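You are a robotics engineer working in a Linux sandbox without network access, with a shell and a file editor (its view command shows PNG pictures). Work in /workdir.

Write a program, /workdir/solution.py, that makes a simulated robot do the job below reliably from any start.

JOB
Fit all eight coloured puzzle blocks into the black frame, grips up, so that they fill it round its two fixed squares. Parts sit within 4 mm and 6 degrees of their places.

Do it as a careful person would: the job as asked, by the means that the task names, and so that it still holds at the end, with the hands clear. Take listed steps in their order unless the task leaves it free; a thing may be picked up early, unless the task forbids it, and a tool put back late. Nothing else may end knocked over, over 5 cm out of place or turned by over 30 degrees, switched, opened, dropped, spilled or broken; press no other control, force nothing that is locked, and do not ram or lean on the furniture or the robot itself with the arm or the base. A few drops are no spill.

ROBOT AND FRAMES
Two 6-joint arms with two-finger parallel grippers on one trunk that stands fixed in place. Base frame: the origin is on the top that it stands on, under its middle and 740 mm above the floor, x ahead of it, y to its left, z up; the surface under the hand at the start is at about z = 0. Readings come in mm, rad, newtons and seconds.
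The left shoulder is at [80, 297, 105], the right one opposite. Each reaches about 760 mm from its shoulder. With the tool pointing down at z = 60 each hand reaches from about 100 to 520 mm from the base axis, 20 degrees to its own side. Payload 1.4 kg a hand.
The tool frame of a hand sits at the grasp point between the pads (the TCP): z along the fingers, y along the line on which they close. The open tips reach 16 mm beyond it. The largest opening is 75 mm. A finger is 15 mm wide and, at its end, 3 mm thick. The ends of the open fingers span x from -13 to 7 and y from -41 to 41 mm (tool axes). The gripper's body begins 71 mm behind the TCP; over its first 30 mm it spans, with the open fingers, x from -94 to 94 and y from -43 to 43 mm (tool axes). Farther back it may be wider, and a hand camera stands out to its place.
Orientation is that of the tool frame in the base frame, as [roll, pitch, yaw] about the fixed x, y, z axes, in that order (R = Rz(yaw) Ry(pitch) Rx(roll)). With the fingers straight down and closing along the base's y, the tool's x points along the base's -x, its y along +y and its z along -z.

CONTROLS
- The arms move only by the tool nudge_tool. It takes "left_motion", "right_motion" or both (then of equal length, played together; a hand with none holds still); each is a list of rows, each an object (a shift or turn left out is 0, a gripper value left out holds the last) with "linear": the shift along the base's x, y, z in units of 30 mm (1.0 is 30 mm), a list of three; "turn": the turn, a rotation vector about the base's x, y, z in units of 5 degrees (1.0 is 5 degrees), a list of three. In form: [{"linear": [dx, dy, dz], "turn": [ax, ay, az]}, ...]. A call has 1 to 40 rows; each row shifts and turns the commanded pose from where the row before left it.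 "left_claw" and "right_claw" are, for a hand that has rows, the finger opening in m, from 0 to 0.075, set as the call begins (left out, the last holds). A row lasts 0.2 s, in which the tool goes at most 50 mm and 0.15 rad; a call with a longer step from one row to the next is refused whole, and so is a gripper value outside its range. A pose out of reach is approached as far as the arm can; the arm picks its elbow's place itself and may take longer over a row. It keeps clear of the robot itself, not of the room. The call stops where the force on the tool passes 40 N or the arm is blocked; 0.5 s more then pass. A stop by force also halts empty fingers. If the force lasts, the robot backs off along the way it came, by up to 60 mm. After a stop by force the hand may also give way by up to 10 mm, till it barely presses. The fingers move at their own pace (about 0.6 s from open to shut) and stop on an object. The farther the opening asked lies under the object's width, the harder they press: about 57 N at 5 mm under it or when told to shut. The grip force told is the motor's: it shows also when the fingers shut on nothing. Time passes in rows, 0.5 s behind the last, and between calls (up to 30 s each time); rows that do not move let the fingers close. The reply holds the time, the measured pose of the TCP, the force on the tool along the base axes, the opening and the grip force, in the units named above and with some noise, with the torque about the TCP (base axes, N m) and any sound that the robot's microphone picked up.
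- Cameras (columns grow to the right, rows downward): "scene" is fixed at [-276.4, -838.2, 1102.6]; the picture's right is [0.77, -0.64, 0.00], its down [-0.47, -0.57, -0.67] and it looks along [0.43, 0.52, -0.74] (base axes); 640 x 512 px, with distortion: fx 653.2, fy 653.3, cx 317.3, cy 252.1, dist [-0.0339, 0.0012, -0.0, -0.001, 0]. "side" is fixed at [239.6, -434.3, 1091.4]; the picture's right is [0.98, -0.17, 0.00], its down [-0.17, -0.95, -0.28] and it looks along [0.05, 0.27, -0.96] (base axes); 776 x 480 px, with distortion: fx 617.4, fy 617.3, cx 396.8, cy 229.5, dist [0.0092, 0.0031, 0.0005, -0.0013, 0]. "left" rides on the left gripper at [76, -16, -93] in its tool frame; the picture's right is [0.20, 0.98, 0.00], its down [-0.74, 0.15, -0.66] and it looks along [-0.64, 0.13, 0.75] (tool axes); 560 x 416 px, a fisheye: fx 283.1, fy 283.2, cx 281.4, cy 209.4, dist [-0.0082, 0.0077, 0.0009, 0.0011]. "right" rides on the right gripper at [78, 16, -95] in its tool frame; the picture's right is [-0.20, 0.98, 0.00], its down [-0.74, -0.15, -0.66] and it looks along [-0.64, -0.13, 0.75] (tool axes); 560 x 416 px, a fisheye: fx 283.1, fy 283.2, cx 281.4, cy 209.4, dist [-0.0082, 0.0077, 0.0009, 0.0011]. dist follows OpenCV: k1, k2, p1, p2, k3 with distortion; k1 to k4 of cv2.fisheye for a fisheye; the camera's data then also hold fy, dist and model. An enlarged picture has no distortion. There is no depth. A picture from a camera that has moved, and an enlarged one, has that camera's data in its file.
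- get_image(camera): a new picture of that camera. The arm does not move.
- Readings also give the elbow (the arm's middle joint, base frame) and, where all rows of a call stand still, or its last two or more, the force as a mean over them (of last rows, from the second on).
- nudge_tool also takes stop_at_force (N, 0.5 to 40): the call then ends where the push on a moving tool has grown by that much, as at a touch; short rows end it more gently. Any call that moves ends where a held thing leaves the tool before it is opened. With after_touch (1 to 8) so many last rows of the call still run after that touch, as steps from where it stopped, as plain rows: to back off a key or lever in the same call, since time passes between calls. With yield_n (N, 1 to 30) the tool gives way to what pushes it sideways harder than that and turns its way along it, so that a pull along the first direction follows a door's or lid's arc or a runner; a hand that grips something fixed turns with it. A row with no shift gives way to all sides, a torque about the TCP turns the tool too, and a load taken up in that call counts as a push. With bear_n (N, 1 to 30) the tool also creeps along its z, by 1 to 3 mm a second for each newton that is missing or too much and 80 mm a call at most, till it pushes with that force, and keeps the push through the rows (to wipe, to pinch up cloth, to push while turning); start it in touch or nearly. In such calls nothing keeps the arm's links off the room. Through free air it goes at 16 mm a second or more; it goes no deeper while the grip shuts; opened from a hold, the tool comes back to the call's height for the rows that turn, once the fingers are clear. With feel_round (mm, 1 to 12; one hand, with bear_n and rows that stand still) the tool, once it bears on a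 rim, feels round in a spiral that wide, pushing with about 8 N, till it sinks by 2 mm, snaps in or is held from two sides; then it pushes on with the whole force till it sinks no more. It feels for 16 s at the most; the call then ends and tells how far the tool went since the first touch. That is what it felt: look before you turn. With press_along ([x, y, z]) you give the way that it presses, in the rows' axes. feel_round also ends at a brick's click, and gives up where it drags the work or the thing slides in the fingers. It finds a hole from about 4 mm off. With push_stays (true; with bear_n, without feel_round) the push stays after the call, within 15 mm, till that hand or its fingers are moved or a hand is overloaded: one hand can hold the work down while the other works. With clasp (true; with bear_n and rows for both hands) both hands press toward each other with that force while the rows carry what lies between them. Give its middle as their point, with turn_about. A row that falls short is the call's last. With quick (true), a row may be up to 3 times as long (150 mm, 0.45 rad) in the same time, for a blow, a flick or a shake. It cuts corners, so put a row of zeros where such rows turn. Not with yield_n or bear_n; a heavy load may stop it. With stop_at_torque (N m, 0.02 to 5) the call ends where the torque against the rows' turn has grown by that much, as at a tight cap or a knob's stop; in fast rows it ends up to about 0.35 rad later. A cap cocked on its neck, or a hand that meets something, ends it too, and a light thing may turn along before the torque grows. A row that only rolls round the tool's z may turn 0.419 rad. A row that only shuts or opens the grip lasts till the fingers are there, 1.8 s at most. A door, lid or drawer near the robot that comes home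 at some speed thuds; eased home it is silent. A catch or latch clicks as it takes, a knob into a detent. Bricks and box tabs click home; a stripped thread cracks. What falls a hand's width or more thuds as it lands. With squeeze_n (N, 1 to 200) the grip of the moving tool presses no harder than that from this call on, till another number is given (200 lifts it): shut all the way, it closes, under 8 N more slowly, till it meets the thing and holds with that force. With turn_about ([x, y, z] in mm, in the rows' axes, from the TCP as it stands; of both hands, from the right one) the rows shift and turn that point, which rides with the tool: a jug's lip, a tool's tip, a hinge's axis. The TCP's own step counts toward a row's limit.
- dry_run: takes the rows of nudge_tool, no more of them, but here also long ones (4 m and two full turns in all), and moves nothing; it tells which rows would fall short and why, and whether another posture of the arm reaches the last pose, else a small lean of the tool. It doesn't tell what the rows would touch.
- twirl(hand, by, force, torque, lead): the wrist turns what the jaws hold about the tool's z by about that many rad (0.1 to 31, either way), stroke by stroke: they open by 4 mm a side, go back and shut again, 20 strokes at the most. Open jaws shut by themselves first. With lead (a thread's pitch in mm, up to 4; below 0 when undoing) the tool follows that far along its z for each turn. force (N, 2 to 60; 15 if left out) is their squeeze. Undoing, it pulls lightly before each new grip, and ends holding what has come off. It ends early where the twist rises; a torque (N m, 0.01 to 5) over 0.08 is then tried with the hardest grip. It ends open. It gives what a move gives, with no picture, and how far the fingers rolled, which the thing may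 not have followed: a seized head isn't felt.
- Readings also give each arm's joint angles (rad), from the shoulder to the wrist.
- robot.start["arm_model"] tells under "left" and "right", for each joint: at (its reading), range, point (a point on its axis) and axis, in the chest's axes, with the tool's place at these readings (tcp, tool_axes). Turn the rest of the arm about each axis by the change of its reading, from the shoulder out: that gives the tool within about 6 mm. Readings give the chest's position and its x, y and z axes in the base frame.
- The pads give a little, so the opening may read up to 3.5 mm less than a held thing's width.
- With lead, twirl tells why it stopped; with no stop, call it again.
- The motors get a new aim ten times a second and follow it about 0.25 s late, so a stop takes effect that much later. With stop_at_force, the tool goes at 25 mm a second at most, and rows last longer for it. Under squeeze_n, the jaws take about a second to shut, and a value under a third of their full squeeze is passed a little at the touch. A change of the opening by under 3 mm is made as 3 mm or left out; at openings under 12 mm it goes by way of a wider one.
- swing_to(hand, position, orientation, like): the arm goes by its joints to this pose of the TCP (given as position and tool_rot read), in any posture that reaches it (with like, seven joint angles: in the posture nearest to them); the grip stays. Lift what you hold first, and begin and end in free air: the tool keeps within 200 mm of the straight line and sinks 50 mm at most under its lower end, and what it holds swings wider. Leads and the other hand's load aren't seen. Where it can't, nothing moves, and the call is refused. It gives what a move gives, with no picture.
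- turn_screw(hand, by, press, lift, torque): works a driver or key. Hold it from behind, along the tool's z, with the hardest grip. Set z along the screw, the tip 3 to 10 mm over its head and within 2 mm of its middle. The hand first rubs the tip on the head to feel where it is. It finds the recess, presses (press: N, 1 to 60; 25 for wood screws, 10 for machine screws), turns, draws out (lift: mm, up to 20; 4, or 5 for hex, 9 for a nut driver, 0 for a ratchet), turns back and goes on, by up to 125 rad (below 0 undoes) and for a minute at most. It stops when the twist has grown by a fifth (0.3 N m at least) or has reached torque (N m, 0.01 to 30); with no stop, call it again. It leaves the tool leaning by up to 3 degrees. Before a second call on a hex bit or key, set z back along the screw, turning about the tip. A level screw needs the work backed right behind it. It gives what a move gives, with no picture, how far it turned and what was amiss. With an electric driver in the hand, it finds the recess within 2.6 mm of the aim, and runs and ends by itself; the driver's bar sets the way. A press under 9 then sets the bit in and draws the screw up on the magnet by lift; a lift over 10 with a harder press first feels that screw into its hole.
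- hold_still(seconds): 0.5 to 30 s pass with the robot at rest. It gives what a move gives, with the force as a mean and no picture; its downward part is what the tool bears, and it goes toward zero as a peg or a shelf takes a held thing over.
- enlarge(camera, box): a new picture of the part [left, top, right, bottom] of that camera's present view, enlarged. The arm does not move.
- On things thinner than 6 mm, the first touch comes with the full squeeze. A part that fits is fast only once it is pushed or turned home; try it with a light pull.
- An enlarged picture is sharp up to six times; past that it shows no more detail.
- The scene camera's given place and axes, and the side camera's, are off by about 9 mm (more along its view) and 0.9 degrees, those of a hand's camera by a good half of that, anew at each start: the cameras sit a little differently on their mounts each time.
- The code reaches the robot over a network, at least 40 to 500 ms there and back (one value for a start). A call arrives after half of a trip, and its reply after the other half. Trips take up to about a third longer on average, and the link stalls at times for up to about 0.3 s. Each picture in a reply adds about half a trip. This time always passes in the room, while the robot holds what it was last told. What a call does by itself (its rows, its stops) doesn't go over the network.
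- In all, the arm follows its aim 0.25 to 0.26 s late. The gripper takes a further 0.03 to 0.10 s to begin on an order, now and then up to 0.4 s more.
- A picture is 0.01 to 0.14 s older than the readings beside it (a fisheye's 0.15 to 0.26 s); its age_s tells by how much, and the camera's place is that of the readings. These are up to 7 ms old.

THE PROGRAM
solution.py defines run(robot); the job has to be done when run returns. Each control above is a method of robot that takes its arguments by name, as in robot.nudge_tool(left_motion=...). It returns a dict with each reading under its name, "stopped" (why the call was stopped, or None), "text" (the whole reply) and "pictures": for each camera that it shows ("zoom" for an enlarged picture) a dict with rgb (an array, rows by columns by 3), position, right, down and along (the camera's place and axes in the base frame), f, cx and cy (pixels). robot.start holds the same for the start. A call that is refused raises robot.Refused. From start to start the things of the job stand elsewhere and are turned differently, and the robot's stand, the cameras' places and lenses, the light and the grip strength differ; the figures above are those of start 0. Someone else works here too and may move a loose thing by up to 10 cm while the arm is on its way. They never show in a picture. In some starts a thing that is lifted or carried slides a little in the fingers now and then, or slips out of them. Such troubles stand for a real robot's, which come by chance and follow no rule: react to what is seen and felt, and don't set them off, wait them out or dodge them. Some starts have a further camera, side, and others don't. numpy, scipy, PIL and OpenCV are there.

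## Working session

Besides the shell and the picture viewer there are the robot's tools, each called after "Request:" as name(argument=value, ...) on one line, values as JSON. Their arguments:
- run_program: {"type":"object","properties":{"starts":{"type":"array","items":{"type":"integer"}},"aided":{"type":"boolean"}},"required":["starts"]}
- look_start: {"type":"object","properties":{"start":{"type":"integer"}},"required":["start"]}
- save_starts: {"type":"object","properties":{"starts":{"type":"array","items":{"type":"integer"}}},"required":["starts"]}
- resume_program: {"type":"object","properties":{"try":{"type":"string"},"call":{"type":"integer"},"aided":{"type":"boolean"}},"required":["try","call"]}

Start 0 reads:
t: 0.0
left_position: [301.9, 242.6, 177.9]
left_tool_rot: [-3.0, 0.485, -3.114]
left_force: [0.1, -0.5, -0.5]
left_moment: [0.01, 0.02, 0.01]
left_grip_width: 74.9
left_gripper_force: 0.1
left_joint angles: [0.169, -0.368, 0.0, 1.948, 1.059, 1.524, 0.176]
left_elbow: [-14.1, 313.0, 351.0]
right_position: [397.6, -293.7, 124.1]
right_tool_rot: [3.128, -0.014, 3.136]
right_force: [-1.2, 0.3, 0.0]
right_moment: [0.02, -0.01, -0.01]
right_grip_width: 74.9
right_gripper_force: 0.1
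right_joint angles: [0.01, 0.443, 0.0, 1.286, 1.424, 1.557, 0.016]
right_elbow: [193.0, -299.0, 343.0]
chest position: [0.0, -0.0, 105.1]
chest axes: [[1.0, 0.0, 0.0], [0.0, 1.0, 0.0], [0.0, 0.0, 1.0]]
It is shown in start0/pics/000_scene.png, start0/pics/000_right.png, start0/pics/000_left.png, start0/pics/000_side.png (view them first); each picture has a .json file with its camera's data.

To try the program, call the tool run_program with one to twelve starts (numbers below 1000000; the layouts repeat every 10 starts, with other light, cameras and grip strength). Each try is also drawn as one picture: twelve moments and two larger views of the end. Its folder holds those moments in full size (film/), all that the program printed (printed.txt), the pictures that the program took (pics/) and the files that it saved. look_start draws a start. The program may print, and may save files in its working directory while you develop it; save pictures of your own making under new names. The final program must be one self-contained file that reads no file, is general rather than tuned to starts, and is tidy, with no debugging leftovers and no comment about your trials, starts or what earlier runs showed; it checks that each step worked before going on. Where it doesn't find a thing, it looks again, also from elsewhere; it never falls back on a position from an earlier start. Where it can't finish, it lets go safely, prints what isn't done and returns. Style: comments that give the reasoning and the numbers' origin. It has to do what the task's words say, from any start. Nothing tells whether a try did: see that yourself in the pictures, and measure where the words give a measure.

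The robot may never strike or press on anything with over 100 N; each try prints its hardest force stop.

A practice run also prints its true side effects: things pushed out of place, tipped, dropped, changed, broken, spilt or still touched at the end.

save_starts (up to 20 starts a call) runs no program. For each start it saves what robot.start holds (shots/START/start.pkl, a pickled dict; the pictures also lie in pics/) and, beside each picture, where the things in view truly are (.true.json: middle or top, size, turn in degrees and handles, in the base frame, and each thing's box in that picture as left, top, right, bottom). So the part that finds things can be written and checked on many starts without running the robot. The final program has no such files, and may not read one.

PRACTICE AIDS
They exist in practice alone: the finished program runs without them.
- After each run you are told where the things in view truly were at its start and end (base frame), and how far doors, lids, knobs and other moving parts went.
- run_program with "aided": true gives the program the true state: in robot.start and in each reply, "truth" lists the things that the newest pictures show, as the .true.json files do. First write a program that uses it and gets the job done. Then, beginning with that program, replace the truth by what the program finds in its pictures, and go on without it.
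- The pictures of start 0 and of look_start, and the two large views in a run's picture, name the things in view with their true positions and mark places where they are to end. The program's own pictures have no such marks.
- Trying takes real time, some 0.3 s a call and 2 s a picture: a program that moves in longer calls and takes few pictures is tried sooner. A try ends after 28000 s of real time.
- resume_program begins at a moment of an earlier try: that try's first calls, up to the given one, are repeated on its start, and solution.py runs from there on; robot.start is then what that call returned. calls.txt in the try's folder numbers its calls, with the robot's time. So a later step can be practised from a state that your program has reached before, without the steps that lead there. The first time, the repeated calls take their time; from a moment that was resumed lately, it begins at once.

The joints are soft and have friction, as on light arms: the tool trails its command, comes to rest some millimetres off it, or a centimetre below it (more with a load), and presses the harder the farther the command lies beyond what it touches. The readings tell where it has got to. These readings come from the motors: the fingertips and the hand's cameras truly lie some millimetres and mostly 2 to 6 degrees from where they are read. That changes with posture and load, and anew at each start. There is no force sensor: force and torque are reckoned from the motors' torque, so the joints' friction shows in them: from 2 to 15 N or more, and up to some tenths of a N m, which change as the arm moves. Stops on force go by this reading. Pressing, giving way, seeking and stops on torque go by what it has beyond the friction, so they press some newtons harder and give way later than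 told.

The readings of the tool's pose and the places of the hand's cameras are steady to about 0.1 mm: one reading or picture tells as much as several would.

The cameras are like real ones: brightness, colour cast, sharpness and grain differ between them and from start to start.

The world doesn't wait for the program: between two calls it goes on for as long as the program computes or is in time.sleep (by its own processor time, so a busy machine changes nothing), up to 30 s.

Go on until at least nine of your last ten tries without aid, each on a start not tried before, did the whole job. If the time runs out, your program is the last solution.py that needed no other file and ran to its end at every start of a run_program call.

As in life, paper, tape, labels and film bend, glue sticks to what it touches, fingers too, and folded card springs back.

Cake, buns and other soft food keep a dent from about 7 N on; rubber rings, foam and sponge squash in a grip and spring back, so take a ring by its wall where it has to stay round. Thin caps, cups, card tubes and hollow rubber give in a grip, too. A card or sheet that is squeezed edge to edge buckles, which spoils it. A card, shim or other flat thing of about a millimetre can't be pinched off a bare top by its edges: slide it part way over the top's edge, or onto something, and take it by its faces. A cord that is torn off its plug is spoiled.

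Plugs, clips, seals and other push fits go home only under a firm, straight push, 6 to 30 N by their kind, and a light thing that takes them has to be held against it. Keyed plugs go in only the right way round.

```bash
cd /workdir; ls -laR . | head -50; cat start0/pics/*.json; nproc; python3 -c "import cv2, scipy, numpy, sys; print(cv2.__version__, scipy.__version__, numpy.__version__, sys.version)"
```

```text
.:
total 16
drwxr-xr-x  4 agent agent 4096 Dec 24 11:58 .
drwxr-xr-x 22 root  root  4096 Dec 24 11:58 ..
drwxr-xr-x  2 agent agent 4096 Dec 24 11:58 pics
drwxr-xr-x  3 agent agent 4096 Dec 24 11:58 start0

./pics:
total 8
drwxr-xr-x 2 agent agent 4096 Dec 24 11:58 .
drwxr-xr-x 4 agent agent 4096 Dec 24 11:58 ..

./start0:
total 12
drwxr-xr-x 3 agent agent 4096 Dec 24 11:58 .
drwxr-xr-x 4 agent agent 4096 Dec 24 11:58 ..
drwxr-xr-x 2 agent agent 4096 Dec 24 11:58 pics

./start0/pics:
total 1584
drwxr-xr-x 2 agent agent   4096 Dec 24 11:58 .
drwxr-xr-x 3 agent agent   4096 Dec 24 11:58 ..
-rw-r--r-- 1 agent agent    270 Jan  1  1970 000_left.json
-rw-r--r-- 1 agent agent 300406 Jan  1  1970 000_left.png
-rw-r--r-- 1 agent agent    270 Jan  1  1970 000_right.json
-rw-r--r-- 1 agent agent 269892 Jan  1  1970 000_right.png
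-rw-r--r-- 1 agent agent    271 Jan  1  1970 000_scene.json
-rw-r--r-- 1 agent agent 505616 Jan  1  1970 000_scene.png
-rw-r--r-- 1 agent agent    273 Jan  1  1970 000_side.json
-rw-r--r-- 1 agent agent 512644 Jan  1  1970 000_side.png
{"position": [190.0, 236.8, 226.2], "right": [-0.142, 0.9657, -0.2172], "down": [0.3538, 0.2545, 0.9001], "along": [0.9245, 0.051, -0.3778], "f": 283.1, "cx": 281.4, "cy": 209.4, "fy": 283.2, "dist": [-0.0082, 0.0077, 0.0009, 0.0011], "model": "fisheye", "age_s": 0.198}{"position": [321.3, -278.3, 220.2], "right": [0.2088, 0.9779, 0.0098], "down": [0.747, -0.166, 0.6438], "along": [0.6312, -0.1271, -0.7651], "f": 283.1, "cx": 281.4, "cy": 209.4, "fy": 283.2, "dist": [-0.0082, 0.0077, 0.0009, 0.0011], "model": "fisheye", "age_s": 0.23}{"position": [-276.4, -838.2, 1102.6], "right": [0.77, -0.638, 0.0], "down": [-0.4708, -0.5682, -0.6749], "along": [0.4306, 0.5197, -0.7379], "f": 653.2, "cx": 317.3, "cy": 252.1, "fy": 653.3, "dist": [-0.0339, 0.0012, -0.0, -0.001, 0], "model": "radial", "age_s": 0.112}{"position": [239.6, -434.3, 1091.4], "right": [0.9848, -0.1735, 0.0], "down": [-0.1667, -0.946, -0.278], "along": [0.0482, 0.2738, -0.9606], "f": 617.4, "cx": 396.8, "cy": 229.5, "fy": 617.3, "dist": [0.0092, 0.0031, 0.0005, -0.0013, 0], "model": "radial", "age_s": 0.136}2
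4.12.0 1.16.1 2.3.5 3.13.15 (main, Aug  5 2026, 12:25:43) [GCC 15.3.0]
```

View /workdir/start0/pics/000_scene.png

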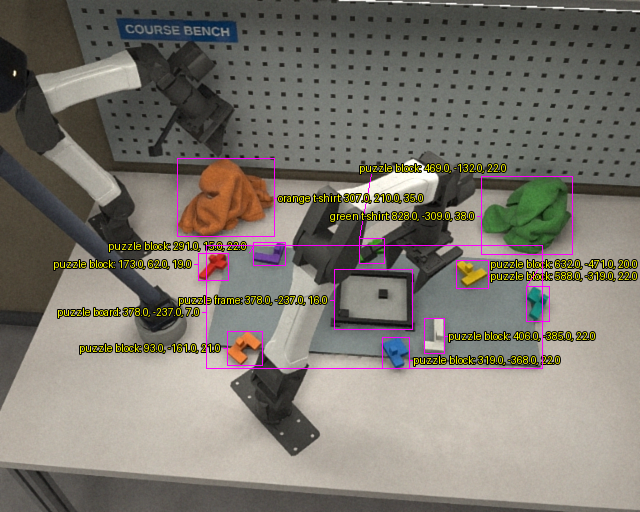

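View /workdir/start0/pics/000_right.png

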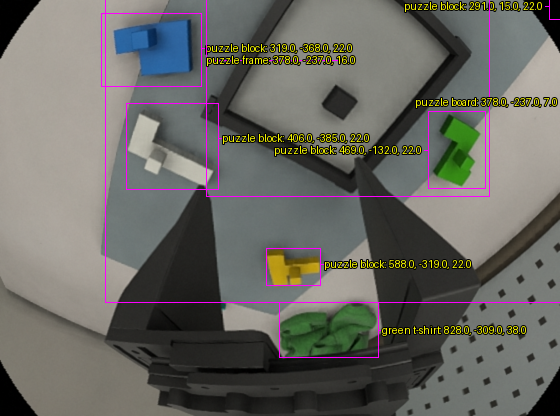

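View /workdir/start0/pics/000_left.png

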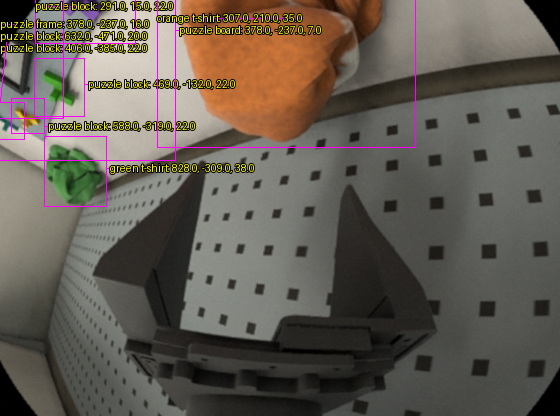

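View /workdir/start0/pics/000_side.png

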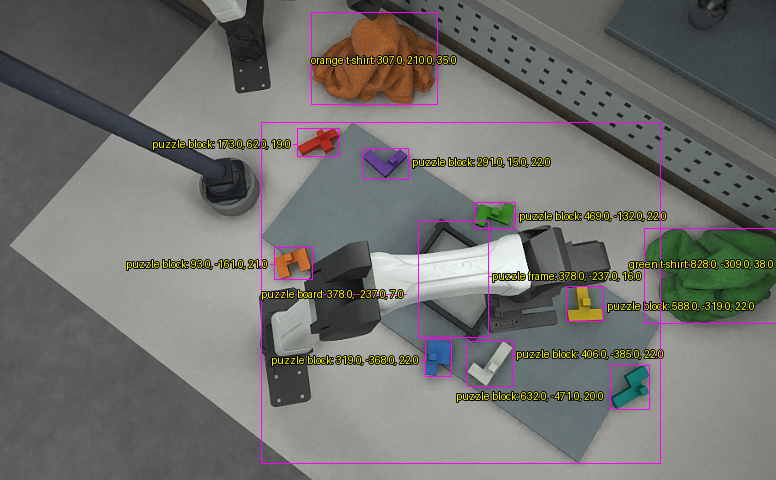

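Request:
save_starts(starts=[0,1,2,3,4,5,6,7,8,9,10,11,12,13,14,15,16,17,18,19])

```text
shots/0: start.pkl, pics/000_scene.true.json, pics/000_right.true.json, pics/000_left.true.json, pics/000_side.true.json
shots/1: start.pkl, pics/000_scene.true.json, pics/000_right.true.json, pics/000_left.true.json, pics/000_side.true.json
shots/2: start.pkl, pics/000_scene.true.json, pics/000_right.true.json, pics/000_left.true.json, pics/000_side.true.json
shots/3: start.pkl, pics/000_scene.true.json, pics/000_right.true.json, pics/000_left.true.json, pics/000_side.true.json
shots/4: start.pkl, pics/000_scene.true.json, pics/000_right.true.json, pics/000_left.true.json, pics/000_side.true.json
shots/5: start.pkl, pics/000_scene.true.json, pics/000_right.true.json, pics/000_left.true.json, pics/000_side.true.json
shots/6: start.pkl, pics/000_scene.true.json, pics/000_right.true.json, pics/000_left.true.json, pics/000_side.true.json
shots/7: start.pkl, pics/000_scene.true.json, pics/000_right.true.json, pics/000_left.true.json, pics/000_side.true.json
shots/8: start.pkl, pics/000_scene.true.json, pics/000_right.true.json, pics/000_left.true.json, pics/000_side.true.json
shots/9: start.pkl, pics/000_scene.true.json, pics/000_right.true.json, pics/000_left.true.json, pics/000_side.true.json
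shots/10: start.pkl, pics/000_scene.true.json, pics/000_right.true.json, pics/000_left.true.json, pics/000_side.true.json
shots/11: start.pkl, pics/000_scene.true.json, pics/000_right.true.json, pics/000_left.true.json, pics/000_side.true.json
shots/12: start.pkl, pics/000_scene.true.json, pics/000_right.true.json, pics/000_left.true.json, pics/000_side.true.json
shots/13: start.pkl, pics/000_scene.true.json, pics/000_right.true.json, pics/000_left.true.json, pics/000_side.true.json
shots/14: start.pkl, pics/000_scene.true.json, pics/000_right.true.json, pics/000_left.true.json, pics/000_side.true.json
shots/15: start.pkl, pics/000_scene.true.json, pics/000_right.true.json, pics/000_left.true.json, pics/000_side.true.json
shots/16: start.pkl, pics/000_scene.true.json, pics/000_right.true.json, pics/000_left.true.json, pics/000_side.true.json
shots/17: start.pkl, pics/000_scene.true.json, pics/000_right.true.json, pics/000_left.true.json, pics/000_side.true.json
shots/18: start.pkl, pics/000_scene.true.json, pics/000_right.true.json, pics/000_left.true.json, pics/000_side.true.json
shots/19: start.pkl, pics/000_scene.true.json, pics/000_right.true.json, pics/000_left.true.json, pics/000_side.true.json
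```

```bash
cd /workdir; ls shots/0 shots/0/pics; cat shots/0/pics/000_scene.true.json; python3 -c "
import pickle
s=pickle.load(open('shots/0/start.pkl','rb'))
for k,v in s.items():
    if k=='pictures':
        for c,p in v.items(): print(c,{a:(b if a!='rgb' else b.shape) for a,b in p.items()})
    else: print(k,repr(v))
"
```

```text
shots/0:
pics
start.pkl

shots/0/pics:
000_left.json
000_left.png
000_left.true.json
000_right.json
000_right.png
000_right.true.json
000_scene.json
000_scene.png
000_scene.true.json
000_side.json
000_side.png
000_side.true.json
{"time_s": 0.0, "things": [{"name": "puzzle block", "centre": [173.0, 62.0, 19.0], "size": [39.0, 79.0, 28.0], "yaw": -70.0, "tilt": 16, "foot_top_z": [0.0, 37.0], "box": [198, 253, 228, 280]}, {"name": "puzzle block", "centre": [469.0, -132.0, 22.0], "size": [59.0, 59.0, 28.0], "yaw": 59.0, "tilt": 0, "foot_top_z": [8.0, 36.0], "box": [359, 238, 384, 263]}, {"name": "puzzle block", "centre": [319.0, -368.0, 22.0], "size": [59.0, 39.0, 28.0], "yaw": -107.0, "tilt": 0, "foot_top_z": [8.0, 36.0], "box": [382, 337, 409, 368]}, {"name": "puzzle block", "centre": [93.0, -161.0, 21.0], "size": [39.0, 59.0, 28.0], "yaw": 99.0, "tilt": 12, "foot_top_z": [0.0, 42.0], "box": [227, 331, 262, 365]}, {"name": "puzzle block", "centre": [588.0, -319.0, 22.0], "size": [59.0, 59.0, 28.0], "yaw": -7.0, "tilt": 0, "foot_top_z": [8.0, 36.0], "box": [456, 260, 488, 288]}, {"name": "puzzle block", "centre": [406.0, -385.0, 22.0], "size": [79.0, 39.0, 28.0], "yaw": -137.0, "tilt": 0, "foot_top_z": [8.0, 36.0], "box": [424, 318, 444, 353]}, {"name": "puzzle block", "centre": [291.0, 15.0, 22.0], "size": [59.0, 59.0, 28.0], "yaw": -53.0, "tilt": 0, "foot_top_z": [8.0, 36.0], "box": [253, 242, 285, 265]}, {"name": "puzzle block", "centre":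 [632.0, -471.0, 20.0], "size": [79.0, 39.0, 28.0], "yaw": 18.0, "tilt": 15, "foot_top_z": [-3.0, 43.0], "box": [526, 286, 549, 321]}, {"name": "puzzle frame", "centre": [378.0, -237.0, 16.0], "size": [161.0, 141.0, 16.0], "yaw": -45.0, "tilt": 0, "foot_top_z": [8.0, 24.0], "box": [334, 269, 412, 329]}, {"name": "puzzle board", "centre": [378.0, -237.0, 7.0], "size": [670.0, 280.0, 13.0], "yaw": -45.0, "tilt": 0, "foot_top_z": [0.0, 13.0], "box": [206, 245, 542, 368]}, {"name": "orange t-shirt", "centre": [307.0, 210.0, 35.0], "corners": [[223.0, 265.0, 9.0], [202.0, 167.0, 19.0], [399.0, 138.0, 9.0], [426.0, 233.0, 10.0]], "top_z": 122.0, "own_corners": [[247.0, 164.0, 2.0], [295.0, 227.0, 2.0], [392.0, 148.0, 1.0], [209.0, 229.0, 1.0]], "lies_open": 0.17, "neck": [412.0, 229.0, 2.0], "box": [177, 158, 274, 236]}, {"name": "green t-shirt", "centre": [828.0, -309.0, 38.0], "corners": [[726.0, -244.0, 9.0], [754.0, -376.0, 2.0], [918.0, -356.0, 12.0], [881.0, -239.0, 17.0]], "top_z": 117.0, "own_corners": [[884.0, -333.0, 2.0], [820.0, -321.0, 1.0], [771.0, -227.0, 1.0], [852.0, -259.0, 1.0]], "lies_open": 0.16, "neck": [812.0, -285.0, 64.0], "box": [481, 176, 572, 254]}]}stopped None
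text 't: 0.0\nleft_position: [301.9, 242.6, 177.9]\nleft_tool_rot: [-3.0, 0.485, -3.114]\nleft_force: [0.1, -0.5, -0.5]\nleft_moment: [0.01, 0.02, 0.01]\nleft_grip_width: 74.9\nleft_gripper_force: 0.1\nleft_joint angles: [0.169, -0.368, 0.0, 1.948, 1.059, 1.524, 0.176]\nleft_elbow: [-14.1, 313.0, 351.0]\nright_position: [397.6, -293.7, 124.1]\nright_tool_rot: [3.128, -0.014, 3.136]\nright_force: [-1.2, 0.3, 0.0]\nright_moment: [0.02, -0.01, -0.01]\nright_grip_width: 74.9\nright_gripper_force: 0.1\nright_joint angles: [0.01, 0.443, 0.0, 1.286, 1.424, 1.557, 0.016]\nright_elbow: [193.0, -299.0, 343.0]\nchest position: [0.0, -0.0, 105.1]\nchest axes: [[1.0, 0.0, 0.0], [0.0, 1.0, 0.0], [0.0, 0.0, 1.0]]'
t 0.0
left_position [301.9, 242.6, 177.9]
left_tool_rot [-3.0, 0.485, -3.114]
left_force [0.1, -0.5, -0.5]
left_moment [0.01, 0.02, 0.01]
left_grip_width 74.9
left_gripper_force 0.1
left_joint angles [0.169, -0.368, 0.0, 1.948, 1.059, 1.524, 0.176]
left_elbow [-14.1, 313.0, 351.0]
right_position [397.6, -293.7, 124.1]
right_tool_rot [3.128, -0.014, 3.136]
right_force [-1.2, 0.3, 0.0]
right_moment [0.02, -0.01, -0.01]
right_grip_width 74.9
right_gripper_force 0.1
right_joint angles [0.01, 0.443, 0.0, 1.286, 1.424, 1.557, 0.016]
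right_elbow [193.0, -299.0, 343.0]
chest position [0.0, -0.0, 105.1]
chest axes [[1.0, 0.0, 0.0], [0.0, 1.0, 0.0], [0.0, 0.0, 1.0]]
scene {'position': array([-276.4, -838.2, 1102.6]), 'right': array([ 0.77 , -0.638,  0.   ]), 'down': array([-0.4708, -0.5682, -0.6749]), 'along': array([ 0.4306,  0.5197, -0.7379]), 'f': 653.2, 'cx': 317.3, 'cy': 252.1, 'fy': 653.3, 'dist': array([-0.0339,  0.0012, -0.    , -0.001 ,  0.    ]), 'model': 'radial', 'age_s': 0.112, 'rgb': (512, 640, 3)}
right {'position': array([ 321.3, -278.3,  220.2]), 'right': array([0.2088, 0.9779, 0.0098]), 'down': array([ 0.747 , -0.166 ,  0.6438]), 'along': array([ 0.6312, -0.1271, -0.7651]), 'f': 283.1, 'cx': 281.4, 'cy': 209.4, 'fy': 283.2, 'dist': array([-0.0082,  0.0077,  0.0009,  0.0011]), 'model': 'fisheye', 'age_s': 0.23, 'rgb': (416, 560, 3)}
left {'position': array([190. , 236.8, 226.2]), 'right': array([-0.142 ,  0.9657, -0.2172]), 'down': array([0.3538, 0.2545, 0.9001]), 'along': array([ 0.9245,  0.051 , -0.3778]), 'f': 283.1, 'cx': 281.4, 'cy': 209.4, 'fy': 283.2, 'dist': array([-0.0082,  0.0077,  0.0009,  0.0011]), 'model': 'fisheye', 'age_s': 0.198, 'rgb': (416, 560, 3)}
side {'position': array([ 239.6, -434.3, 1091.4]), 'right': array([ 0.9848, -0.1735,  0.    ]), 'down': array([-0.1667, -0.946 , -0.278 ]), 'along': array([ 0.0482,  0.2738, -0.9606]), 'f': 617.4, 'cx': 396.8, 'cy': 229.5, 'fy': 617.3, 'dist': array([ 0.0092,  0.0031,  0.0005, -0.0013,  0.    ]), 'model': 'radial', 'age_s': 0.136, 'rgb': (480, 776, 3)}
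arm_model {'left': {'at': [0.17017, -0.36757, 0.0, 1.94814, 1.05907, 1.52332, 0.17558], 'range': [[-2.58309, 3.01942], [-1.53589, 2.05949], [0.0, 0.0], [0.03491, 3.05433], [-1.53589, 1.53589], [0.03491, 3.10669], [-2.05949, 2.05949]], 'point': [[60.0, 300.0, -40.9], [79.7, 296.6, 0.0], [79.7, 296.6, 0.0], [-13.8, 312.7, 246.4], [228.2, 271.1, 304.0], [297.4, 259.2, 258.1], [279.8, 260.5, 208.2]], 'axis': [[0.0, 0.0, -1.0], [0.1693, 0.9856, 0.0], [0.0, 0.0, 0.0], [0.1693, 0.9856, 0.0], [0.1693, 0.9856, 0.0], [0.864, -0.1485, 0.4812], [-0.4656, 0.1282, 0.8756]], 'slides': [False, False, False, False, False, False, False], 'tcp': [301.9, 242.6, 73.0], 'tool_axes': [[-0.8842, -0.0251, -0.4665], [0.0378, 0.9914, -0.125], [0.4656, -0.1282, -0.8756]]}, 'right': {'at': [0.01047, 0.44401, 0.0, 1.28666, 1.42471, 1.55736, 0.01571], 'range': [[-2.58309, 3.01942], [-1.53589, 2.05949], [0.0, 0.0], [0.03491, 3.05433], [-1.53589, 1.53589], [0.03491, 3.10669], [-2.05949, 2.05949]], 'point': [[60.0, -300.0, -40.9], [80.0, -299.8, 0.0], [80.0, -299.8, 0.0], [193.4, -298.6, 238.4], [444.8, -296.0, 258.7], [483.3, -295.6, 184.1], [443.3, -295.5, 149.4]], 'axis': [[0.0, 0.0, 1.0], [-0.0104, 0.9999, 0.0], [0.0, 0.0, 0.0], [-0.0104, 0.9999, 0.0], [-0.0104, 0.9999, 0.0], [-0.9999, -0.0104, 0.0138], [-0.014, 0.0132, -0.9998]], 'slides': [False, False, False, False, False, False, False], 'tcp': [397.5, -293.6, 19.0], 'tool_axes': [[-0.9999, 0.0053, 0.014], [0.0055, 0.9999, 0.0132], [-0.014, 0.0132, -0.9998]]}}
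```

```bash
cd /workdir; mkdir -p view; cat > tools.py <<'EOF'
import pickle, json, numpy as np, cv2
def load(n): return pickle.load(open(f'/workdir/shots/{n}/start.pkl','rb'))
def truth(n):
    import glob
    out={}
    for f in glob.glob(f'/workdir/shots/{n}/pics/*.true.json'):
        for t in json.load(open(f))['things']:
            out[(t['name'],tuple(t['centre']))]=t
    return list(out.values())
def sheet(ims, cols, name, w=None):
    H=max(i.shape[0] for i in ims); W=max(i.shape[1] for i in ims)
    rows=(len(ims)+cols-1)//cols
    o=np.zeros((rows*H,cols*W,3),np.uint8)
    for k,i in enumerate(ims):
        r,c=divmod(k,cols); o[r*H:r*H+i.shape[0],c*W:c*W+i.shape[1]]=i
    if w: o=cv2.resize(o,(w,int(o.shape[0]*w/o.shape[1])),interpolation=cv2.INTER_AREA)
    cv2.imwrite(name,o[...,::-1])
EOF
python3 -c "
from tools import *
for n in range(20):
    s=load(n); print(n,list(s['pictures']), s['left_position'], s['right_position'], s['chest position'], s['pictures']['scene']['position'], s['pictures']['scene']['rgb'].shape,s['pictures']['scene']['f'], s['pictures']['right']['rgb'].shape, s['pictures']['right']['f'],s['pictures']['right']['model'])
    if n<10:
      for t in truth(n):
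        print('    ',t['name'],t['centre'],t.get('size'),t.get('yaw'),t.get('tilt'),t.get('foot_top_z'))
sheet([load(n)['pictures']['scene']['rgb'] for n in range(0,6)],3,'view/a.png')
sheet([load(n)['pictures']['scene']['rgb'] for n in range(6,12)],3,'view/b.png')
"
```

```text
0 ['scene', 'right', 'left', 'side'] [301.9, 242.6, 177.9] [397.6, -293.7, 124.1] [0.0, -0.0, 105.1] [-276.4 -838.2 1102.6] (512, 640, 3) 653.2 (416, 560, 3) 283.1 fisheye
     puzzle block [173.0, 62.0, 19.0] [39.0, 79.0, 28.0] -70.0 16 [0.0, 37.0]
     puzzle block [469.0, -132.0, 22.0] [59.0, 59.0, 28.0] 59.0 0 [8.0, 36.0]
     puzzle block [319.0, -368.0, 22.0] [59.0, 39.0, 28.0] -107.0 0 [8.0, 36.0]
     puzzle block [93.0, -161.0, 21.0] [39.0, 59.0, 28.0] 99.0 12 [0.0, 42.0]
     puzzle block [588.0, -319.0, 22.0] [59.0, 59.0, 28.0] -7.0 0 [8.0, 36.0]
     puzzle block [406.0, -385.0, 22.0] [79.0, 39.0, 28.0] -137.0 0 [8.0, 36.0]
     puzzle block [291.0, 15.0, 22.0] [59.0, 59.0, 28.0] -53.0 0 [8.0, 36.0]
     puzzle block [632.0, -471.0, 20.0] [79.0, 39.0, 28.0] 18.0 15 [-3.0, 43.0]
     puzzle frame [378.0, -237.0, 16.0] [161.0, 141.0, 16.0] -45.0 0 [8.0, 24.0]
     puzzle board [378.0, -237.0, 7.0] [670.0, 280.0, 13.0] -45.0 0 [0.0, 13.0]
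     orange t-shirt [307.0, 210.0, 35.0] None None None None
     green t-shirt [828.0, -309.0, 38.0] None None None None
1 ['scene', 'right', 'left', 'side'] [299.1, 243.3, 128.0] [398.9, -294.6, 121.0] [-0.1, 0.0, 104.9] [ -546.6 -1237.2  1005.2] (512, 640, 3) 665.9 (416, 560, 3) 283.1 fisheye
     puzzle block [285.0, 23.0, 22.0] [39.0, 79.0, 28.0] -8.0 0 [8.0, 36.0]
     puzzle block [500.0, -103.0, 22.0] [59.0, 59.0, 28.0] -103.0 0 [8.0, 36.0]
     puzzle block [389.0, -353.0, 22.0] [59.0, 39.0, 28.0] 138.0 0 [8.0, 36.0]
     puzzle block [193.0, -50.0, 22.0] [39.0, 59.0, 28.0] 106.0 0 [8.0, 36.0]
     puzzle block [600.0, -222.0, 22.0] [59.0, 59.0, 28.0] 113.0 0 [8.0, 36.0]
     puzzle block [515.0, -422.0, 22.0] [79.0, 39.0, 28.0] 135.0 0 [8.0, 36.0]
     puzzle block [222.0, -224.0, 20.0] [59.0, 59.0, 28.0] 135.0 12 [-1.0, 40.0]
     puzzle block [677.0, -408.0, 22.0] [79.0, 39.0, 28.0] 52.0 0 [8.0, 36.0]
     orange t-shirt [342.0, 246.0, 35.0] None None None None
     puzzle frame [414.0, -202.0, 16.0] [161.0, 141.0, 16.0] -45.0 0 [8.0, 24.0]
     puzzle board [414.0, -202.0, 7.0] [670.0, 280.0, 13.0] -45.0 0 [0.0, 13.0]
2 ['scene', 'right', 'left', 'side'] [299.7, 241.8, 114.3] [165.5, -535.8, 121.3] [0.2, 0.0, 105.0] [ 801.1 -590.8  855.4] (512, 640, 3) 436.2 (416, 560, 3) 283.1 fisheye
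     puzzle block [187.0, 63.0, 20.0] [39.0, 79.0, 28.0] -89.0 9 [0.0, 41.0]
     puzzle block [463.0, -63.0, 22.0] [59.0, 59.0, 28.0] -57.0 0 [8.0, 36.0]
     puzzle block [617.0, -471.0, 22.0] [59.0, 39.0, 28.0] -171.0 0 [8.0, 36.0]
     puzzle block [231.0, -24.0, 22.0] [39.0, 59.0, 28.0] 53.0 0 [8.0, 36.0]
     puzzle block [606.0, -305.0, 22.0] [59.0, 59.0, 28.0] -129.0 0 [8.0, 36.0]
     puzzle block [553.0, -382.0, 22.0] [79.0, 39.0, 28.0] -167.0 0 [8.0, 36.0]
     puzzle block [175.0, -94.0, 22.0] [59.0, 59.0, 28.0] -39.0 0 [8.0, 36.0]
     puzzle block [369.0, -367.0, 20.0] [79.0, 39.0, 28.0] -50.0 21 [0.0, 40.0]
     orange t-shirt [342.0, 246.0, 34.0] None None None None
     puzzle frame [414.0, -202.0, 16.0] [161.0, 141.0, 16.0] -45.0 0 [8.0, 24.0]
     puzzle board [414.0, -202.0, 7.0] [670.0, 280.0, 13.0] -45.0 0 [0.0, 13.0]
3 ['scene', 'right', 'left', 'side'] [397.8, 294.1, 112.7] [398.7, -293.6, 121.3] [0.1, 0.2, 105.0] [-1034.3  -600.1  1218.1] (512, 640, 3) 665.9 (416, 560, 3) 283.1 fisheye
     puzzle block [361.0, 164.0, 20.0] [39.0, 79.0, 28.0] -172.0 9 [0.0, 40.0]
     puzzle block [401.0, -45.0, 22.0] [59.0, 59.0, 28.0] 95.0 0 [8.0, 36.0]
     puzzle block [258.0, -390.0, 22.0] [59.0, 39.0, 28.0] 167.0 0 [8.0, 36.0]
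     puzzle block [290.0, 140.0, 22.0] [39.0, 59.0, 28.0] 101.0 0 [8.0, 36.0]
     puzzle block [291.0, -51.0, 22.0] [59.0, 59.0, 28.0] 171.0 0 [8.0, 36.0]
     puzzle block [291.0, -489.0, 22.0] [79.0, 39.0, 28.0] -120.0 0 [8.0, 36.0]
     puzzle block [156.0, -177.0, 22.0] [59.0, 59.0, 28.0] -22.0 0 [8.0, 36.0]
     puzzle block [405.0, -493.0, 22.0] [79.0, 39.0, 28.0] 69.0 0 [8.0, 36.0]
     puzzle frame [300.0, -185.0, 16.0] [161.0, 141.0, 16.0] -90.0 0 [8.0, 24.0]
     puzzle board [300.0, -185.0, 7.0] [670.0, 280.0, 13.0] -90.0 0 [0.0, 13.0]
     orange t-shirt [566.0, 181.0, 35.0] None None None None
     green t-shirt [567.0, -554.0, 38.0] None None None None
4 ['scene', 'right', 'left', 'side'] [299.2, 242.1, 119.6] [399.0, -294.6, 122.1] [-0.0, -0.2, 105.0] [-110.3 -411.8  947.2] (512, 640, 3) 466.4 (416, 560, 3) 283.1 fisheye
     puzzle block [184.0, 59.0, 20.0] [39.0, 79.0, 28.0] 53.0 10 [-1.0, 41.0]
     puzzle block [382.0, 3.0, 22.0] [59.0, 59.0, 28.0] -74.0 0 [8.0, 36.0]
     puzzle block [592.0, -463.0, 22.0] [59.0, 39.0, 28.0] 173.0 0 [8.0, 36.0]
     puzzle block [242.0, -12.0, 22.0] [39.0, 59.0, 28.0] -87.0 0 [8.0, 36.0]
     puzzle block [553.0, -118.0, 18.0] [59.0, 59.0, 28.0] 24.0 13 [-4.0, 41.0]
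     puzzle block [422.0, -428.0, 19.0] [79.0, 39.0, 28.0] -58.0 12 [0.0, 39.0]
     puzzle block [240.0, -172.0, 22.0] [59.0, 59.0, 28.0] 163.0 0 [8.0, 36.0]
     puzzle block [712.0, -353.0, 22.0] [79.0, 39.0, 28.0] 17.0 0 [8.0, 36.0]
     orange t-shirt [342.0, 246.0, 34.0] None None None None
     puzzle frame [414.0, -202.0, 16.0] [161.0, 141.0, 16.0] -45.0 0 [8.0, 24.0]
     puzzle board [414.0, -202.0, 7.0] [670.0, 280.0, 13.0] -45.0 0 [0.0, 13.0]
5 ['scene', 'right', 'left', 'side'] [302.0, 243.1, 178.2] [157.2, -538.1, 124.5] [-0.0, -0.1, 105.0] [ 637.  -583.8  932.6] (512, 640, 3) 435.2 (416, 560, 3) 283.1 fisheye
     puzzle block [193.0, -18.0, 22.0] [39.0, 79.0, 28.0] 66.0 0 [8.0, 36.0]
     puzzle block [484.0, -158.0, 22.0] [59.0, 59.0, 28.0] -9.0 0 [8.0, 36.0]
     puzzle block [537.0, -400.0, 22.0] [59.0, 39.0, 28.0] -137.0 0 [8.0, 36.0]
     puzzle block [72.0, -140.0, 21.0] [39.0, 59.0, 28.0] -94.0 12 [0.0, 42.0]
     puzzle block [563.0, -236.0, 22.0] [59.0, 59.0, 28.0] -65.0 0 [8.0, 36.0]
     puzzle block [557.0, -488.0, 22.0] [79.0, 39.0, 28.0] -1.0 0 [8.0, 36.0]
     puzzle block [208.0, -247.0, 22.0] [59.0, 59.0, 28.0] -69.0 0 [8.0, 36.0]
     puzzle block [626.0, -320.0, 22.0] [79.0, 39.0, 28.0] 109.0 0 [8.0, 36.0]
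     orange t-shirt [307.0, 210.0, 35.0] None None None None
     puzzle frame [378.0, -237.0, 16.0] [161.0, 141.0, 16.0] -45.0 0 [8.0, 24.0]
     puzzle board [378.0, -237.0, 7.0] [670.0, 280.0, 13.0] -45.0 0 [0.0, 13.0]
6 ['scene', 'right', 'left', 'side'] [299.7, 242.7, 123.7] [398.0, -293.8, 121.8] [0.0, -0.0, 105.1] [ 377.8 -837.6  698.8] (512, 640, 3) 586.1 (416, 560, 3) 283.1 fisheye
     puzzle block [157.0, 27.0, 21.0] [39.0, 79.0, 28.0] -26.0 13 [0.0, 41.0]
     puzzle block [385.0, -23.0, 22.0] [59.0, 59.0, 28.0] 158.0 0 [8.0, 36.0]
     puzzle block [508.0, -384.0, 22.0] [59.0, 39.0, 28.0] 22.0 0 [8.0, 36.0]
     puzzle block [122.0, -88.0, 22.0] [39.0, 59.0, 28.0] 120.0 0 [8.0, 36.0]
     puzzle block [582.0, -170.0, 22.0] [59.0, 59.0, 28.0] -5.0 0 [8.0, 36.0]
     puzzle block [562.0, -435.0, 22.0] [79.0, 39.0, 28.0] 45.0 0 [8.0, 36.0]
     puzzle block [303.0, 25.0, 22.0] [59.0, 59.0, 28.0] -108.0 0 [8.0, 36.0]
     puzzle block [666.0, -311.0, 22.0] [79.0, 39.0, 28.0] -79.0 0 [8.0, 36.0]
     orange t-shirt [341.0, 247.0, 34.0] None None None None
     puzzle frame [414.0, -202.0, 16.0] [161.0, 141.0, 16.0] -45.0 0 [8.0, 24.0]
     puzzle board [414.0, -202.0, 7.0] [670.0, 280.0, 13.0] -45.0 0 [0.0, 13.0]
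7 ['scene', 'right', 'left', 'side'] [300.0, 242.7, 134.9] [397.9, -294.1, 121.3] [0.1, -0.1, 105.1] [ 307.9 -825.   701.7] (512, 640, 3) 603.4 (416, 560, 3) 283.1 fisheye
     puzzle block [204.0, 107.0, 18.0] [39.0, 79.0, 28.0] 65.0 7 [-1.0, 37.0]
     puzzle block [330.0, -42.0, 22.0] [59.0, 59.0, 28.0] 154.0 0 [8.0, 36.0]
     puzzle block [512.0, -378.0, 22.0] [59.0, 39.0, 28.0] 83.0 0 [8.0, 36.0]
     puzzle block [223.0, 4.0, 22.0] [39.0, 59.0, 28.0] -58.0 0 [8.0, 36.0]
     puzzle block [576.0, -247.0, 22.0] [59.0, 59.0, 28.0] 40.0 0 [8.0, 36.0]
     puzzle block [300.0, -280.0, 22.0] [79.0, 39.0, 28.0] 89.0 0 [8.0, 36.0]
     puzzle block [224.0, -155.0, 22.0] [59.0, 59.0, 28.0] 133.0 0 [8.0, 36.0]
     puzzle block [666.0, -290.0, 22.0] [79.0, 39.0, 28.0] 170.0 0 [8.0, 36.0]
     orange t-shirt [342.0, 246.0, 35.0] None None None None
     puzzle frame [414.0, -202.0, 16.0] [161.0, 141.0, 16.0] -45.0 0 [8.0, 24.0]
     puzzle board [414.0, -202.0, 7.0] [670.0, 280.0, 13.0] -45.0 0 [0.0, 13.0]
8 ['scene', 'right', 'left', 'side'] [302.3, 242.6, 178.5] [397.9, -293.1, 123.9] [0.1, -0.0, 105.0] [-588.2 -700.4  857.1] (512, 640, 3) 665.9 (416, 560, 3) 283.1 fisheye
     puzzle block [156.0, 32.0, 22.0] [39.0, 79.0, 28.0] -57.0 34 [-1.0, 45.0]
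     puzzle block [344.0, -22.0, 22.0] [59.0, 59.0, 28.0] -122.0 0 [8.0, 36.0]
     puzzle block [255.0, -315.0, 22.0] [59.0, 39.0, 28.0] 69.0 14 [0.0, 44.0]
     puzzle block [125.0, -73.0, 22.0] [39.0, 59.0, 28.0] -149.0 0 [8.0, 36.0]
     puzzle block [474.0, -136.0, 22.0] [59.0, 59.0, 28.0] 10.0 0 [8.0, 36.0]
     puzzle block [549.0, -417.0, 22.0] [79.0, 39.0, 28.0] 81.0 0 [8.0, 36.0]
     puzzle block [197.0, -180.0, 22.0] [59.0, 59.0, 28.0] 100.0 0 [8.0, 36.0]
     puzzle block [355.0, -400.0, 22.0] [79.0, 39.0, 28.0] 136.0 0 [8.0, 36.0]
     puzzle frame [378.0, -237.0, 16.0] [161.0, 141.0, 16.0] -45.0 0 [8.0, 24.0]
     puzzle board [378.0, -237.0, 7.0] [670.0, 280.0, 13.0] -45.0 0 [0.0, 13.0]
     orange t-shirt [307.0, 210.0, 35.0] None None None None
     green t-shirt [828.0, -309.0, 38.0] None None None None
9 ['scene', 'right', 'left', 'side'] [298.9, 242.6, 125.2] [398.7, -293.5, 121.8] [0.3, -0.0, 104.9] [ 583.7 -563.4  862.6] (512, 640, 3) 490.6 (416, 560, 3) 283.1 fisheye
     puzzle block [207.0, -59.0, 22.0] [39.0, 79.0, 28.0] 69.0 0 [8.0, 36.0]
     puzzle block [381.0, 12.0, 22.0] [59.0, 59.0, 28.0] 123.0 0 [8.0, 36.0]
     puzzle block [639.0, -301.0, 22.0] [59.0, 39.0, 28.0] -88.0 0 [8.0, 36.0]
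     puzzle block [156.0, 35.0, 19.0] [39.0, 59.0, 28.0] 49.0 11 [0.0, 39.0]
     puzzle block [537.0, -260.0, 22.0] [59.0, 59.0, 28.0] 149.0 0 [8.0, 36.0]
     puzzle block [571.0, -363.0, 22.0] [79.0, 39.0, 28.0] -138.0 0 [8.0, 36.0]
     puzzle block [276.0, 59.0, 22.0] [59.0, 59.0, 28.0] -55.0 0 [8.0, 36.0]
     puzzle block [343.0, -279.0, 22.0] [79.0, 39.0, 28.0] -50.0 0 [8.0, 36.0]
     orange t-shirt [342.0, 246.0, 34.0] None None None None
     puzzle frame [414.0, -202.0, 16.0] [161.0, 141.0, 16.0] -45.0 0 [8.0, 24.0]
     puzzle board [414.0, -202.0, 7.0] [670.0, 280.0, 13.0] -45.0 0 [0.0, 13.0]
10 ['scene', 'right', 'left', 'side'] [301.5, 242.7, 177.9] [397.7, -293.4, 124.1] [0.0, 0.1, 105.2] [ -337.5 -1012.5   881.1] (512, 640, 3) 665.9 (416, 560, 3) 283.1 fisheye
11 ['scene', 'right', 'left', 'side'] [299.3, 243.4, 127.9] [398.7, -294.6, 121.1] [-0.1, 0.2, 105.0] [ -143.1 -1115.4  1412.7] (512, 640, 3) 665.9 (416, 560, 3) 283.1 fisheye
12 ['scene', 'right', 'left', 'side'] [299.7, 241.9, 114.6] [165.3, -535.5, 121.3] [0.0, 0.1, 105.0] [ 552.9 -854.   791.5] (512, 640, 3) 504.3 (416, 560, 3) 283.1 fisheye
13 ['scene', 'right', 'left', 'side'] [397.7, 294.1, 112.4] [398.8, -293.6, 121.1] [-0.0, 0.1, 105.0] [-345.5 -361.4  897.5] (512, 640, 3) 589.8 (416, 560, 3) 283.1 fisheye
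14 ['scene', 'right', 'left', 'side'] [299.1, 242.2, 119.7] [399.1, -294.4, 122.0] [-0.0, 0.0, 105.1] [-541.5 -751.5  856.6] (512, 640, 3) 653.7 (416, 560, 3) 283.1 fisheye
15 ['scene', 'right', 'left', 'side'] [301.6, 243.1, 178.3] [156.9, -538.1, 124.7] [-0.1, 0.1, 105.0] [ 656.4 -587.5  921. ] (512, 640, 3) 437.0 (416, 560, 3) 283.1 fisheye
16 ['scene', 'right', 'left', 'side'] [299.7, 242.7, 123.8] [397.9, -293.6, 122.0] [-0.1, -0.0, 105.0] [-224.6 -642.8  635.7] (512, 640, 3) 473.4 (416, 560, 3) 283.1 fisheye
17 ['scene', 'right', 'left', 'side'] [299.9, 242.9, 135.0] [397.8, -294.1, 121.1] [-0.1, -0.2, 105.1] [ 300.6 -822.8  704.7] (512, 640, 3) 601.6 (416, 560, 3) 283.1 fisheye
18 ['scene', 'right', 'left', 'side'] [302.5, 242.5, 178.5] [398.0, -293.2, 124.0] [-0.1, 0.1, 105.1] [-304.8 -388.2  810.1] (512, 640, 3) 665.9 (416, 560, 3) 283.1 fisheye
19 ['scene', 'right', 'left', 'side'] [298.7, 242.4, 125.4] [398.6, -293.6, 121.9] [0.1, -0.1, 105.0] [ 346.8 -815.4  639.1] (512, 640, 3) 557.9 (416, 560, 3) 283.1 fisheye
```

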